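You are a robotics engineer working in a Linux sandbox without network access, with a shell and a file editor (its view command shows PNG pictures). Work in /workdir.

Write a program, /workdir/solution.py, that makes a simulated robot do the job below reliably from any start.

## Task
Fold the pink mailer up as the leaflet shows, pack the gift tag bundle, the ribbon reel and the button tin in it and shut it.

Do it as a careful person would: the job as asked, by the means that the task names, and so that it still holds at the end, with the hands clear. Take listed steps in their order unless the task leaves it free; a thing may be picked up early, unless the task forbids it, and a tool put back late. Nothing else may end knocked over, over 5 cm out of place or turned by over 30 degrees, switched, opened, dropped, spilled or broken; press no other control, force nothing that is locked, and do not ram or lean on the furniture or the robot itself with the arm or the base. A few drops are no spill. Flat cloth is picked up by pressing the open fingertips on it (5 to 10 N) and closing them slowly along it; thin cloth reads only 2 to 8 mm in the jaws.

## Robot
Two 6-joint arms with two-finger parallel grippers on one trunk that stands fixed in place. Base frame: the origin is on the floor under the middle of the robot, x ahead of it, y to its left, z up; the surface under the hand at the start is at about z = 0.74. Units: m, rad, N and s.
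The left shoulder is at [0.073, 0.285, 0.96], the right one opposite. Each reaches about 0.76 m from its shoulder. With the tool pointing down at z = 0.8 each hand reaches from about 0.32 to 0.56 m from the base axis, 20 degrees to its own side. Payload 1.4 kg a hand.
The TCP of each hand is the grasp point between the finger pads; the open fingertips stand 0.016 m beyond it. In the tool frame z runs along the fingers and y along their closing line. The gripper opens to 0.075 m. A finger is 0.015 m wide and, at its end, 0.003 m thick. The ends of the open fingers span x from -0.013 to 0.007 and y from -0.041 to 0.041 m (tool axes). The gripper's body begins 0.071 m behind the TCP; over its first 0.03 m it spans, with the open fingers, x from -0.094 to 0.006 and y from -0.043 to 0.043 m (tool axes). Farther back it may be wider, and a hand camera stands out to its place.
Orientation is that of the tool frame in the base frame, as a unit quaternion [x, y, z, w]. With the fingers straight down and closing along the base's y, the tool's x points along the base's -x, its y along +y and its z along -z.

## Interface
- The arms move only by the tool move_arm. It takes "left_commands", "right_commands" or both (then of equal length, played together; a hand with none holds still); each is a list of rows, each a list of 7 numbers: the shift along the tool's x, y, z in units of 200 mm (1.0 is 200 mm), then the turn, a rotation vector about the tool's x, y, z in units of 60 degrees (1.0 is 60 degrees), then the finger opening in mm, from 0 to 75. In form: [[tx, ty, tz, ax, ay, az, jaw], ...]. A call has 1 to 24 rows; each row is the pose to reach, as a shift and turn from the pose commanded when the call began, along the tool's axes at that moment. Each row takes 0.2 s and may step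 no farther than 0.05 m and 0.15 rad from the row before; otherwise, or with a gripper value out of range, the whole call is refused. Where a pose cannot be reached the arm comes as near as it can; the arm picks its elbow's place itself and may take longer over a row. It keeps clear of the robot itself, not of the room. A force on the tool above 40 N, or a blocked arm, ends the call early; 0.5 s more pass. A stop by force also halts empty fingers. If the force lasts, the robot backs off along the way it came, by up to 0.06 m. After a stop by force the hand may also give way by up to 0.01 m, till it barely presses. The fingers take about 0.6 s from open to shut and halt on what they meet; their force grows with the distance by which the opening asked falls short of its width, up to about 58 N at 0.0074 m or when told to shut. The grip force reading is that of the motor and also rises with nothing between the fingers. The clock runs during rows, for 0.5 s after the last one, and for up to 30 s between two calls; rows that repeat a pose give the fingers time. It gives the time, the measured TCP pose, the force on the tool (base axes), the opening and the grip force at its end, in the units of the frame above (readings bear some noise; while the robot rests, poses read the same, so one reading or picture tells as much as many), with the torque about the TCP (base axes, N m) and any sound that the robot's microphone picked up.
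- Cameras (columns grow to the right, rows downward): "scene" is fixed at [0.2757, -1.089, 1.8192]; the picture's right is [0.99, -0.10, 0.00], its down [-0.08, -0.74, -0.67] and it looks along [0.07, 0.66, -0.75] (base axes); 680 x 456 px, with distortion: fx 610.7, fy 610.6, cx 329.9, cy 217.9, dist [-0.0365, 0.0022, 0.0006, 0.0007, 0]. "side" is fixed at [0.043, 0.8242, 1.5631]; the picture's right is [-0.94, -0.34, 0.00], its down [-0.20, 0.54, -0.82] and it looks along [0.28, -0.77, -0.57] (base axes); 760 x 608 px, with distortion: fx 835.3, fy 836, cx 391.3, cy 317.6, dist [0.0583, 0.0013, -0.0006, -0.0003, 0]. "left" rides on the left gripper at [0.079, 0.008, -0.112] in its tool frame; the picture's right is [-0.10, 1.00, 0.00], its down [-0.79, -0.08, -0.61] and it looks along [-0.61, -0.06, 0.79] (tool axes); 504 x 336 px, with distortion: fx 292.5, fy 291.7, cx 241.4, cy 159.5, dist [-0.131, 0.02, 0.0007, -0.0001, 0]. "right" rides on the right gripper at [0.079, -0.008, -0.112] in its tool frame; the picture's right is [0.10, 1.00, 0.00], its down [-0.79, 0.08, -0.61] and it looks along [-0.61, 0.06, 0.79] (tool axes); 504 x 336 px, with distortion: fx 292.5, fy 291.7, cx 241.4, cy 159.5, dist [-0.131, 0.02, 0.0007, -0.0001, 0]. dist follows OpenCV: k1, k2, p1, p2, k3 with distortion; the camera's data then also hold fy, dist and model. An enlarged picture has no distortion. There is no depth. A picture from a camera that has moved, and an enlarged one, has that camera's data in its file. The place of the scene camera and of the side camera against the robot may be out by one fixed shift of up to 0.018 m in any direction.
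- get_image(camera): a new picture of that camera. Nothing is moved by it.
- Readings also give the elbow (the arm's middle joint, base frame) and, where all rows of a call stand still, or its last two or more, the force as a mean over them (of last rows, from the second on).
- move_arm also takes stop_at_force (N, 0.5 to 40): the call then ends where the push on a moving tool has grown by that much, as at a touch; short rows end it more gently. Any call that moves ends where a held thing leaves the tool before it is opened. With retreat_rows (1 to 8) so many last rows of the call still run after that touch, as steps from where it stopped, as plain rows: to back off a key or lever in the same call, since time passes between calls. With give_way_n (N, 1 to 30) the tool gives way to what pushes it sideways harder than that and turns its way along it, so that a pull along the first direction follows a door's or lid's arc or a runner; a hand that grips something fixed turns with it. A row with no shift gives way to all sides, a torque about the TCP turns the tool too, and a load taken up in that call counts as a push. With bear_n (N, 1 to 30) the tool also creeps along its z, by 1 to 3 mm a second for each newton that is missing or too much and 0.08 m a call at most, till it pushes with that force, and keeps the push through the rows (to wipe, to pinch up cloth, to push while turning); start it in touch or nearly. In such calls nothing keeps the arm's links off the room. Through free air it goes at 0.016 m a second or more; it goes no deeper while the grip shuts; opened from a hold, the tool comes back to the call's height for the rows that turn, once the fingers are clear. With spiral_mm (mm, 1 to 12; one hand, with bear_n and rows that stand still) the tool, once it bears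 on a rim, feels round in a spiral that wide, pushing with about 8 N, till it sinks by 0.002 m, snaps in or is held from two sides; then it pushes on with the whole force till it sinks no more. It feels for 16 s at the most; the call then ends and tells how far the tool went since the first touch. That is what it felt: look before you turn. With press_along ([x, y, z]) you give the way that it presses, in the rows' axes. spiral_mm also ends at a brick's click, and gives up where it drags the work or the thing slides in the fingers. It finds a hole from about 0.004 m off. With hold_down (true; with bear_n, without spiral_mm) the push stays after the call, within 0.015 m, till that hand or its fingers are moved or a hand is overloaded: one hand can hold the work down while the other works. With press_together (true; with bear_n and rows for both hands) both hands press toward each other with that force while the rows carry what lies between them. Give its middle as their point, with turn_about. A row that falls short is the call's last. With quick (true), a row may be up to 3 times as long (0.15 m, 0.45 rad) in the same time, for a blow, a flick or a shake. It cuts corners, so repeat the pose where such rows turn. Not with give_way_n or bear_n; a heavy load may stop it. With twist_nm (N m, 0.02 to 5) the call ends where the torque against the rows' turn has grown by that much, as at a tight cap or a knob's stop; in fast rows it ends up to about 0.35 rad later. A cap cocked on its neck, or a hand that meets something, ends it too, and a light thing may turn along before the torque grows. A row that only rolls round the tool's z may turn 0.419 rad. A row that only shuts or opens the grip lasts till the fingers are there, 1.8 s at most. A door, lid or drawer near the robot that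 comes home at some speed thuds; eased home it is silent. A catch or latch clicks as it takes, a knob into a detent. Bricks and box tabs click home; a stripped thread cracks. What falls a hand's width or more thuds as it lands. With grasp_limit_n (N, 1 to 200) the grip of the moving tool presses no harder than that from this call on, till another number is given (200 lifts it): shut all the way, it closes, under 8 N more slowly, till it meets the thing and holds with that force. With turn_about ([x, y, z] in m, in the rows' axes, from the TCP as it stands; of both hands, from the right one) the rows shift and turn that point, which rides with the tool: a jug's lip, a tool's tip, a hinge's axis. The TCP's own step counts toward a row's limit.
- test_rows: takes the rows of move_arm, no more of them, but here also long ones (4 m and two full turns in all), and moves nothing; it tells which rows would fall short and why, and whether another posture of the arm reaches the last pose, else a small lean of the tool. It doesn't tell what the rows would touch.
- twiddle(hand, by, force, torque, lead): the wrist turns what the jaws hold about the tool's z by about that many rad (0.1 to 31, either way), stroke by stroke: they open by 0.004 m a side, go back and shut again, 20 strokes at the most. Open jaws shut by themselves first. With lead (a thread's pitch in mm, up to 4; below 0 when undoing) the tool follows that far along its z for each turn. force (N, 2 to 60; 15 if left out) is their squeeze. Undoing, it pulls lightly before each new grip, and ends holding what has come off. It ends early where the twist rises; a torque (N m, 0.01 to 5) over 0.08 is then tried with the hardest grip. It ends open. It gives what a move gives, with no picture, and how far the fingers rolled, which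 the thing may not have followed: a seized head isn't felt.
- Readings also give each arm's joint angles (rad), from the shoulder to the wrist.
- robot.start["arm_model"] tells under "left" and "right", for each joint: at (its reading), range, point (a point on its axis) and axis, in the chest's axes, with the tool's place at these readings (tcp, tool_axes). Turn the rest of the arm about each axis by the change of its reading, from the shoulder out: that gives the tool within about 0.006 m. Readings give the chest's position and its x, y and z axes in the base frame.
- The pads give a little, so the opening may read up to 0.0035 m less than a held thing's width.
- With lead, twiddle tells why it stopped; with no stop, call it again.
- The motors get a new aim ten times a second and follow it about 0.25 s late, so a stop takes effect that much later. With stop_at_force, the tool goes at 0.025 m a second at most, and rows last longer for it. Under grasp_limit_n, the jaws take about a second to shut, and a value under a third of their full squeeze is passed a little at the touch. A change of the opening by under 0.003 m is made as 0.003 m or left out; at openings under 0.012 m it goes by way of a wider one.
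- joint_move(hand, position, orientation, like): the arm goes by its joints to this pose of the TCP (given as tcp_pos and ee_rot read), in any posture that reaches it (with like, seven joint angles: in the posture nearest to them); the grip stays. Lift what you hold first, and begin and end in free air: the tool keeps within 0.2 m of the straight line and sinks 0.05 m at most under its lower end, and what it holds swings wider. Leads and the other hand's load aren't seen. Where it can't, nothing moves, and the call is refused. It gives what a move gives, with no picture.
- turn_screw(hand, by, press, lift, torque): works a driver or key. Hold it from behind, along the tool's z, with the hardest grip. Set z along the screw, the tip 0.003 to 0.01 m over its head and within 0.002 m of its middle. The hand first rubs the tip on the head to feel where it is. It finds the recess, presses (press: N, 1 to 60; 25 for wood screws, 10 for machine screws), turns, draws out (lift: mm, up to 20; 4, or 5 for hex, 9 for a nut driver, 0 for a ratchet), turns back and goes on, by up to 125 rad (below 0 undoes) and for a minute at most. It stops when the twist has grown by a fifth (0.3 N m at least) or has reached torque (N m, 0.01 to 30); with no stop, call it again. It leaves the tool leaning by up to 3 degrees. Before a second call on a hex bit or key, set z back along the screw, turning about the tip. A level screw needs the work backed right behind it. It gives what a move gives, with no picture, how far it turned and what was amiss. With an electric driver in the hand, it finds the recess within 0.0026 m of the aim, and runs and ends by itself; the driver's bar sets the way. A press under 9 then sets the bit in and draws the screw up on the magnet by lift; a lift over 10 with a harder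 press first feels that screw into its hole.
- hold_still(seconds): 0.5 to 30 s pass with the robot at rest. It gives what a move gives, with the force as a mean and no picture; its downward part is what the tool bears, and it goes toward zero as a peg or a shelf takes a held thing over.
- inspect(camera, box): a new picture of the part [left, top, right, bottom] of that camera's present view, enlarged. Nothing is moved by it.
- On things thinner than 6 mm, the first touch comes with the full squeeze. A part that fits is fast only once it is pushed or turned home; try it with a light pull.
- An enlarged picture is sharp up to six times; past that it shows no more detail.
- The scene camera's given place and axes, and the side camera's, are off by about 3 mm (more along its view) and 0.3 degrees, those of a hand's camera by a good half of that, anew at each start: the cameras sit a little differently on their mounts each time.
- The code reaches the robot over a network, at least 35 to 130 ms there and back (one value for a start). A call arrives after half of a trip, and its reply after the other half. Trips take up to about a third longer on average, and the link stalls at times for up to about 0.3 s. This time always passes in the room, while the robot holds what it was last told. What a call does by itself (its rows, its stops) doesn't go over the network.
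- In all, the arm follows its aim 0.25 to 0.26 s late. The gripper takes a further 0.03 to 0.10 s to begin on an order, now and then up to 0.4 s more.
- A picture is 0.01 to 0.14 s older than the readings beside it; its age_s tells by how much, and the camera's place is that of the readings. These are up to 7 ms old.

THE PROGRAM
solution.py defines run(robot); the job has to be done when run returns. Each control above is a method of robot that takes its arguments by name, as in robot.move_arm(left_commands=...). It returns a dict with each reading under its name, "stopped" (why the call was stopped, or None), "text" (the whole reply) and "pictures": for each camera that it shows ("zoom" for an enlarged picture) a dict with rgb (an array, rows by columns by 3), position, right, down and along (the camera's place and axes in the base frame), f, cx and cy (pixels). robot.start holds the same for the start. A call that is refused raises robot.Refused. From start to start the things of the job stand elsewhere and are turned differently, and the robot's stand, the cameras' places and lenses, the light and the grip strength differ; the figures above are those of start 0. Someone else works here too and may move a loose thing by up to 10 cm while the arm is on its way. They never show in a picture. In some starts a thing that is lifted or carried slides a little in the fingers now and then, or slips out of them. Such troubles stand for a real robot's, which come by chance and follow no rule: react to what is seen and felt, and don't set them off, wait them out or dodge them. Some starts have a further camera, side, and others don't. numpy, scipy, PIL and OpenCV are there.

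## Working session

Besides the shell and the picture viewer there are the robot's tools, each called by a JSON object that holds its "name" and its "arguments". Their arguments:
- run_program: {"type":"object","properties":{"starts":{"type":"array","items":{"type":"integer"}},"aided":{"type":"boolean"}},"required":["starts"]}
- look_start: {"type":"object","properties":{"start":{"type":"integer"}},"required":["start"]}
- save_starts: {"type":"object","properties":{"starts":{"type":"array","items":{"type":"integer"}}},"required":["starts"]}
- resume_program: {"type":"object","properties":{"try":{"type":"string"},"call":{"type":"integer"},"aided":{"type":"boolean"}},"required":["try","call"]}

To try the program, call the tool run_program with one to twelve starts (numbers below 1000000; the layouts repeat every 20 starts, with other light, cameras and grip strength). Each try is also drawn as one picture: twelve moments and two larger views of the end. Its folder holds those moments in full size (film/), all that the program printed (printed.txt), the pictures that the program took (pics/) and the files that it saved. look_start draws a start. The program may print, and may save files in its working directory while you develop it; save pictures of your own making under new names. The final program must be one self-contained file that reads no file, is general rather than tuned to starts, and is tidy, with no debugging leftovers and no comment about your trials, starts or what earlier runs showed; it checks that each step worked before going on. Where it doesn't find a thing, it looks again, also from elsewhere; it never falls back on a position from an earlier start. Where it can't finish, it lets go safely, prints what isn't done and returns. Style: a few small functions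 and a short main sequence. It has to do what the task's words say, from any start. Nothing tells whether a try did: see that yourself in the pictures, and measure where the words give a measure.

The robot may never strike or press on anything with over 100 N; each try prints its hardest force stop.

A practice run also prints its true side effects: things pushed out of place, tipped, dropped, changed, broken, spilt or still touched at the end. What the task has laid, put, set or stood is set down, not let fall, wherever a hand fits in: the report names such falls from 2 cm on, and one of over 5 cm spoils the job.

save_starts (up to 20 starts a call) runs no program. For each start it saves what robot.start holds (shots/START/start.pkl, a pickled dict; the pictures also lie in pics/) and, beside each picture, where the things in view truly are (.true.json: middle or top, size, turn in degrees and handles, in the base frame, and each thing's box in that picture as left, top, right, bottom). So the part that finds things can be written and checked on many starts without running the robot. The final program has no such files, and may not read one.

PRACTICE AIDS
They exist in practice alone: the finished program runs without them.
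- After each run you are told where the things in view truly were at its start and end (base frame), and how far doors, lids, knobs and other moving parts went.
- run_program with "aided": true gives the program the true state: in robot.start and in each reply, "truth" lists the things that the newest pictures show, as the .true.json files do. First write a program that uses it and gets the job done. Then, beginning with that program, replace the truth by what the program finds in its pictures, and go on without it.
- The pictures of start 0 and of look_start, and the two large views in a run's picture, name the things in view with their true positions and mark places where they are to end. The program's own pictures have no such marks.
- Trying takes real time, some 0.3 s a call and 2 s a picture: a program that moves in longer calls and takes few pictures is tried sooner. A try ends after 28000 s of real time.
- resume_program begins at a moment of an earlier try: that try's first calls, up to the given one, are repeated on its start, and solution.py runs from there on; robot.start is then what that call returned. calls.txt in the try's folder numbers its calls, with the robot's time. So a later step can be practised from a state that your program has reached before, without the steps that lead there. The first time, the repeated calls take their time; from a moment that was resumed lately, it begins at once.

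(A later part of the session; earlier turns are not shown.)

```bash
cd /workdir; ls; ls dev; wc -l dev/*.py
```

```text
ck
dev
pics
runs
shots
solution.py
start0
v
a1.py
a2.py
a3.py
a4.py
a5.py
a6.py
a7.py
a8.py
a9.py
b1.py
b2.py
b3.py
b4.py
b5.py
box.py
cal.py
core.py
dbg.py
e1.py
e10.py
e2.py
e3.py
e4.py
e5.py
e6.py
e7.py
e8.py
e9.py
f1.py
f2.py
f3.py
f4.py
f5.py
f6.py
f7.py
g1.py
g2.py
g3.py
g4.py
g5.py
g6.py
g7.py
g8.py
g9.py
geo.py
h1.py
h2.py
h3.py
job.py
last.py
lib0.py
mk.sh
mont.py
off.py
plot.py
pr.sh
vis.py
vis0.py
    36 dev/a1.py
    29 dev/a2.py
    16 dev/a3.py
    27 dev/a4.py
    10 dev/a5.py
    11 dev/a6.py
    16 dev/a7.py
    13 dev/a8.py
    20 dev/a9.py
     9 dev/b1.py
     6 dev/b2.py
    14 dev/b3.py
    12 dev/b4.py
     6 dev/b5.py
    29 dev/box.py
   111 dev/cal.py
   303 dev/core.py
   105 dev/dbg.py
    21 dev/e1.py
    10 dev/e10.py
    20 dev/e2.py
    20 dev/e3.py
    19 dev/e4.py
    12 dev/e5.py
    22 dev/e6.py
    25 dev/e7.py
    27 dev/e8.py
    13 dev/e9.py
    22 dev/f1.py
    18 dev/f2.py
    22 dev/f3.py
    22 dev/f4.py
    24 dev/f5.py
    27 dev/f6.py
    14 dev/f7.py
    16 dev/g1.py
    40 dev/g2.py
    28 dev/g3.py
    17 dev/g4.py
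     5 dev/g5.py
    15 dev/g6.py
    27 dev/g7.py
    10 dev/g8.py
     8 dev/g9.py
    85 dev/geo.py
    10 dev/h1.py
    15 dev/h2.py
     9 dev/h3.py
   344 dev/job.py
     8 dev/last.py
    79 dev/lib0.py
    14 dev/mont.py
     4 dev/off.py
    14 dev/plot.py
   194 dev/vis.py
    48 dev/vis0.py
  2101 total
```

```bash
cd /workdir; cat dev/core.py dev/box.py
```

```text
import re
import numpy as np
import cv2
import pickle, time
from scipy.optimize import least_squares

np.set_printoptions(suppress=True, linewidth=170, precision=2)
X, Y, Z = np.eye(3)
SIDES = ('left', 'right')


def unit(v):
    v = np.asarray(v, float)
    return v / np.linalg.norm(v)


def expm(v):
    return cv2.Rodrigues(np.asarray(v, float))[0]


def logm(R):
    return cv2.Rodrigues(np.ascontiguousarray(R[:3, :3]))[0].ravel()


def rot(axis, deg):
    return expm(unit(axis) * np.radians(deg))


def pose(p=(0, 0, 0), R=np.eye(3)):
    T = np.eye(4)
    T[:3, :3], T[:3, 3] = R, p
    return T


def inv(T):
    return pose(-T[:3, :3].T @ T[:3, 3], T[:3, :3].T)


def app(T, p):
    return np.asarray(p, float) @ T[:3, :3].T + T[:3, 3]


def about(point, R):
    return pose(point - R @ point, R)


def nudge(x, centre=np.zeros(3)):
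    return pose(x[:3]) @ about(centre, expm(x[3:6]))


def blend(A, B, s):
    return pose(A[:3, 3] + s * (B[:3, 3] - A[:3, 3]), A[:3, :3] @ expm(s * logm(inv(A) @ B)))


def gap(A, B):
    return np.linalg.norm(B[:3, 3] - A[:3, 3]), np.linalg.norm(logm(inv(A) @ B))


def spread(poses, step, turn):
    """Places along a list of poses, counted in poses, that lie at most a step and a turn apart."""
    counts = [max(1, int(np.ceil(max(np.divide(gap(A, B), (step, turn))) - 1e-6))) for A, B in zip(poses, poses[1:])]
    return np.concatenate([i + np.arange(1, n + 1) / n for i, n in enumerate(counts)])


def between(poses, s):
    i = min(int(s), len(poses) - 2)
    return blend(poses[i], poses[i + 1], s - i)


def divide(A, targets, step, turn):
    return [between([A] + targets, s) for s in spread([A] + targets, step, turn)]


def quat_matrix(q):
    q = unit(q)
    return expm(unit(q[:3]) * 2 * np.arccos(np.clip(q[3], -1, 1)))


class Failed(Exception):
    pass


JOINTS = [0, 1, 3, 4, 5, 6]
STIFF = np.array([80., 80, 80, 10, 10, 10])
FLEX = np.array([0, 0.04, 0.06, 0.12, 0.12, 0])
BORNE = np.triu(np.ones((4, 4)))[[0, 0, 1, 2, 3, 3]] * [14.4, 9.6, 4.6, 9.3]
TIP = pose([0, 0, 0.016])
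MARGIN = np.array([0.08, 0.08, 0.08, 0.15, 0.1, 0.1])


class Arm:
    load = np.zeros(6)

    def __init__(self, start, side):
        m = start['arm_model'][side]
        chest = np.array(start['chest position'])
        self.side, self.sign = side, 1 if side == 'left' else -1
        self.zero = np.array(m['at'])[JOINTS]
        self.range = np.array(m['range'])[JOINTS]
        self.points = np.array(m['point'])[JOINTS] + chest
        self.axes = np.array([unit(m['axis'][j]) for j in JOINTS])
        self.home = pose(np.array(m['tcp']) + chest, expm(logm(np.array(m['tool_axes']).T)))
        self.offset, self.seat = np.zeros(6), np.zeros(3)
        self.mount = np.eye(4)
        self.trim = np.zeros((2, 6))
        self.jaw = 1000 * start[side + '_finger_gap']
        self.update(start)
        self.cmd, self.qc = self.read.copy(), self.q.copy()
        self.goal = self.tip()

    def update(self, reply):
        s = self.side
        self.read = pose(reply[s + '_tcp_pos'], quat_matrix(reply[s + '_ee_rot']))
        self.q = np.array(reply[s + '_joint angles'])[JOINTS]
        self.q = (self.q + self.ik(self.read, self.q, limits=False)[0]) / 2
        self.force = np.array(reply[s + '_contact_force'])
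        self.width = 1000 * reply[s + '_finger_gap']

    def row(self, T, jaw):
        D = inv(self.cmd) @ T
        return [float(x) for x in (*D[:3, 3] / 0.2, *logm(D) / np.radians(60), np.clip(jaw, 0, 75))]

    def chain(self, q):
        T, P, A = np.eye(4), [], []
        for p, a, d in zip(self.points, self.axes, q - self.zero):
            P.append(app(T, p))
            A.append(T[:3, :3] @ a)
            T = T @ about(p, expm(a * d))
        return T @ self.home, np.array(P), np.array(A)

    def fk(self, q):
        return self.chain(q)[0]

    def ik(self, T, q, limits=True, tool=np.eye(4), offset=0):
        """Joint angles for a pose; at a joint's end the place is kept and the turn gives."""
        w = np.array([1, 1, 1, .03, .03, .03])
        lo, hi = self.range[:, 0] + MARGIN, self.range[:, 1] - MARGIN
        for _ in range(50):
            C, P, A = self.chain(q + offset)
            C = C @ tool
            e = np.r_[T[:3, 3] - C[:3, 3], logm(T[:3, :3] @ C[:3, :3].T)] * w
            J = np.vstack([np.cross(A, C[:3, 3] - P).T, A.T]) * w[:, None]
            d = np.linalg.solve(J.T @ J + 5e-6 * np.eye(6), J.T @ e)
            if limits:
                J[:, ((q <= lo) & (d < 0)) | ((q >= hi) & (d > 0))] = 0
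                d = np.linalg.solve(J.T @ J + 5e-6 * np.eye(6), J.T @ e)
            if np.abs(d).max() < 2e-4:
                break
            q = q + d * min(1, 0.3 / np.abs(d).max())
            if limits:
                q = np.clip(q, lo, hi)
        return q, (np.linalg.norm(e[:3]), np.linalg.norm(e[3:]) / w[3])

    def weight(self, q):
        """The moment of the arm's own weight on each joint."""
        T, P, A = self.chain(q)
        places = np.array([(P[1] + P[2]) / 2, (P[2] + P[3]) / 2, (P[3] + P[4]) / 2, app(T, [-.044, 0, -.11])])
        d = places - P[:, None]
        return ((A[:, 1:2] * d[..., 0] - A[:, :1] * d[..., 1]) * BORNE).sum(1)

    def bend(self, q):
        return self.offset + FLEX * self.weight(q) / STIFF

    def true(self, q):
        return pose(self.seat) @ self.fk(q + self.bend(q))

    def tip(self, q=None):
        return self.true(self.q if q is None else q) @ TIP

    def solve(self, T, q=None):
        q = self.q if q is None else q
        for _ in range(2):
            q, error = self.ik(pose(-self.seat) @ T, q, tool=TIP, offset=self.bend(q))
        return q, error

    def lag(self, q):
        """How far each joint trails its command, going down and going up; friction grows with the weight borne."""
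        width = np.array([0.38, 0.43, 0.4, 1.45, 1.2, 1.05]) + 0.125 * np.abs(self.weight(q)) * [0, 1, 1, 0, 0, 0]
        return np.radians(np.array([-width, width]) + [0, -0.12, -0.14, 0, 0, 0]) + self.trim

    def plan(self, path, push):
        """Joint commands that carry the fingertip along path despite the joints' friction."""
        out, q, at = [], self.q, self.q.copy()
        for T, F in zip(path, push):
            q, e = self.solve(T, q)
            if e[0] > 0.004 or e[1] > 0.6:
                raise Failed('%s hand cannot reach %s' % (self.side, T[:3, 3]) + ' %s %s' % (np.degrees(q), e))
            s = np.clip((q - at) / np.radians(0.35), -1, 1)
            _, P, A = self.chain(q)
            load = (np.cross(A, T[:3, 3] - self.seat - P) @ F[:3] + A @ F[3:]) / STIFF * 1.12
            lag = self.lag(q)
            at = np.where(np.abs(s) == 1, q, at)
            out.append(q + lag.mean(0) + s * (lag[1] - lag[0]) / 2 + load)
        self.want, self.way, self.load = q, s, F
        return out


class Rig:
    def __init__(self, robot):
        self.robot = robot
        self.arms = [Arm(robot.start, s) for s in SIDES]
        self.reply = robot.start

    def play(self, commands, jaws={}, carry=False, **options):
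        """Sends joint commands {arm: [q, ...]} of equal length as rows. False: a touch or a slip ended it early."""
        arms = list(commands)
        todo = [{a: (a.fk(q[i]), jaws[a][i] if a in jaws else a.jaw) for a, q in commands.items()} for i in range(len(commands[arms[0]]))]
        while todo:
            rows, last = [], {a: a.cmd for a in arms}
            for i, aim in enumerate(todo):
                k = max(int(max(np.divide(gap(last[a], aim[a][0]), (0.049, 0.147)))) + 1 for a in arms)
                if len(rows) + k > 24:
                    break
                rows += [(i, {a: (blend(last[a], aim[a][0], (j + 1) / k), aim[a][1]) for a in arms}) for j in range(k)]
                last = {a: aim[a][0] for a in arms}
            self.reply = self.robot.move_arm(**{a.side + '_commands': [a.row(*r[a]) for _, r in rows] for a in arms}, **options)
            for k, v in self.reply.items():
                if not re.match('left_|right_|clock|chest|text|truth|stopped|pictures|(left|right) joints', k): print('   HEARD', k, v)
            for a in self.arms:
                a.update(self.reply)
            stop = self.reply['stopped'] or next((k for k in self.reply if 'out of reach' in k), None)
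            done = min(int(re.search(r'row (\d+)', stop + ' row 99')[1]), len(rows)) if stop else len(rows)
            for a in arms:
                a.cmd, a.jaw = rows[done - 1][1][a]
                a.qc = commands[a][-1]
            todo = todo[rows[done - 1][0] + 1:]
            if stop:
                print('STOP', stop)
                for a in arms:
                    a.cmd, a.qc = a.read.copy(), a.q.copy()
                if carry or 'left the tool' not in stop:
                    for a in arms:
                        a.goal, a.load = a.tip(), np.zeros(6)
                    if 'stop_at_force' in options or 'left the tool' in stop:
                        return False
                    raise Failed('a move was cut short')
                if not todo:
                    return self.play({a: q[-1:] for a, q in commands.items()}, **options)
        for a in arms:
            a.qc = commands[a][-1]
        return True

    def move(self, paths, step=0.035, turn=0.12, jaw={}, push={}, free=False, wait=0, **options):
        """Carries each arm's fingertip through its poses; jaw is an opening or one per pose, push a force on the work."""
        paths = {a: [a.goal] + (p if isinstance(p, list) else [p]) for a, p in paths.items()}
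        places = {a: spread(p, step, turn) for a, p in paths.items()}
        n = max(map(len, places.values()))
        before, commands, jaws = {a: a.q for a in paths}, {}, {}
        for a, p in paths.items():
            s = np.interp(np.linspace(0, 1, n + 1)[1:], np.linspace(0, 1, len(places[a]) + 1), np.r_[0, places[a]])
            dense = [between(p, x) for x in s]
            loads = [a.load] + (push[a] if isinstance(push.get(a), list) else [push.get(a, np.zeros(6))] * (len(p) - 1))
            loads = np.array([np.r_[F, np.zeros(6 - len(F))] for F in loads])
            commands[a] = a.plan(dense, np.array([np.interp(s, range(len(p)), F) for F in loads.T]).T)
            j = jaw.get(a, a.jaw)
            jaws[a] = list(np.interp(s, range(len(p)), [a.jaw, *j])) if np.ndim(j) else [j] * n
            commands[a] += commands[a][-1:] * wait
            jaws[a] += jaws[a][-1:] * wait
        for a, p in paths.items():
            a.goal = p[-1]
        dense = paths
        ok = self.play(commands, jaws, **options)
        if ok and free:
            for a in dense:
                for j in np.flatnonzero((np.abs(a.way) == 1) & ((a.q - before[a]) * a.way > np.radians(0.3))):
                    k = int(a.way[j] > 0)
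                    a.trim[k, j] += 0.15 * np.clip(a.qc[j] - a.q[j] - a.lag(a.q)[k, j], -0.01, 0.01)
        return ok

    def settle(self, arms, tol=0.0015, tries=3):
        for _ in range(tries):
            off = [a for a in arms if gap(a.tip(), a.goal)[0] > tol]
            if not off:
                return
            commands = {}
            for a in off:
                T, P, A = a.chain(a.q + a.offset)
                p = a.tip()[:3, 3]
                J = np.cross(A, p - a.seat - P).T
                held, lag = a.qc - a.q, a.lag(a.q)
                e = a.solve(a.goal)[0] - a.q
                w = np.where(np.abs(e) > np.radians(0.2), 1, 0.05) * np.array([1, .6, .6, 1.5, 2, 0])
                e = w * np.linalg.solve(J @ (J * w).T + 1e-5 * np.eye(3), a.goal[:3, 3] - p).dot(J)
                s = np.sign(e) * (np.abs(e) > np.radians(0.08))
                lead = np.where(s > 0, np.maximum(lag[1], held), np.minimum(lag[0], held))
                aim = np.where(s != 0, a.q + 0.75 * e + lead, a.q + 0.7 * held)
                commands[a] = [aim - 0.25 * s * np.abs(lead - held), aim]
            self.play(commands)


def project(cam, P):
    V = (np.asarray(P, float) - cam['position']) @ np.array([cam['right'], cam['down'], cam['along']]).T
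    x, y = V[..., 0] / V[..., 2], V[..., 1] / V[..., 2]
    if 'dist' in cam:
        k1, k2, p1, p2, k3 = cam['dist']
        r = x * x + y * y
        g = 1 + k1 * r + k2 * r * r + k3 * r ** 3
        x, y = x * g + 2 * p1 * x * y + p2 * (r + 2 * x * x), y * g + p1 * (r + 2 * y * y) + 2 * p2 * x * y
    return np.stack([cam['f'] * x + cam['cx'], cam.get('fy', cam['f']) * y + cam['cy']], -1)


DOWN = np.diag([-1., 1, -1])
small = nudge
def mirrored(half):
    return half + [(u, -v) for u, v in half[::-1]]


CARD = 0.003
PANELS = {
    'base': (None, (51.3, 0), (-1, 0), mirrored([(-51.3, 93.2), (51.3, 93.2)])),
    'front': ('base', (-51.3, 0), (-1, 0), mirrored([(-94.2, 0), (-95.6, 5.3), (-99.4, 9.1), (-104.7, 10.5), (-104.7, 91), (-51.3, 91)])[:-1]),
    'back': ('base', (51.3, 0), (1, 0), mirrored([(51.3, 91), (104.7, 91)])),
    'lid': ('back', (104.7, 0), (1, 0), mirrored([(104.7, 83), (205, 83)])),
    'flap': ('lid', (204, 0), (1, 0), mirrored([(204, 78), (230, 78), (241, 75), (249, 67), (252, 56)]))}
for tag, s in (('L', 1), ('R', -1)):
    ear = [(102.2, 90), (100.5, 112.7), (86, 138), (57.3, 138), (54.3, 134.3), (54.3, 90)]
    for name, parent, hinge, outline in (
            ('front ear', 'front', 90, [(-u, v) for u, v in ear]),
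            ('back ear', 'back', 90, ear),
            ('outer', 'base', 93.2, [(-53.2, 93.2), (-53.2, 146.3), (53.2, 146.3), (53.2, 93.2)]),
            ('top', 'outer' + tag, 146.3, [(-49, 146.3), (-49, 153.3), (49, 153.3), (49, 146.3)]),
            ('inner', 'top' + tag, 153.3, [(-49, 153.3), (-46, 204.7), (46, 204.7), (49, 153.3)]),
            ('wing', 'lid', 82, [(108.7, 82), (111, 94.3), (119, 105), (133.8, 116.5), (150, 125.8), (183.5, 125.8), (198, 82)])):
        PANELS[name + tag] = (parent, (0, s * hinge), (0, s), [(u, s * v) for u, v in outline])


def frames(angles):
    """Where each panel lies in the mailer's frame for these hinge angles (degrees); the base's own is its tilt off the table."""
    F = {}
    for name, (parent, hinge, out, _) in PANELS.items():
        F[name] = F.get(parent, np.eye(4)) @ about(np.r_[hinge, 1.5] / 1000, rot(np.cross([*out, 0], Z), angles.get(name, 0)))
    return F
```

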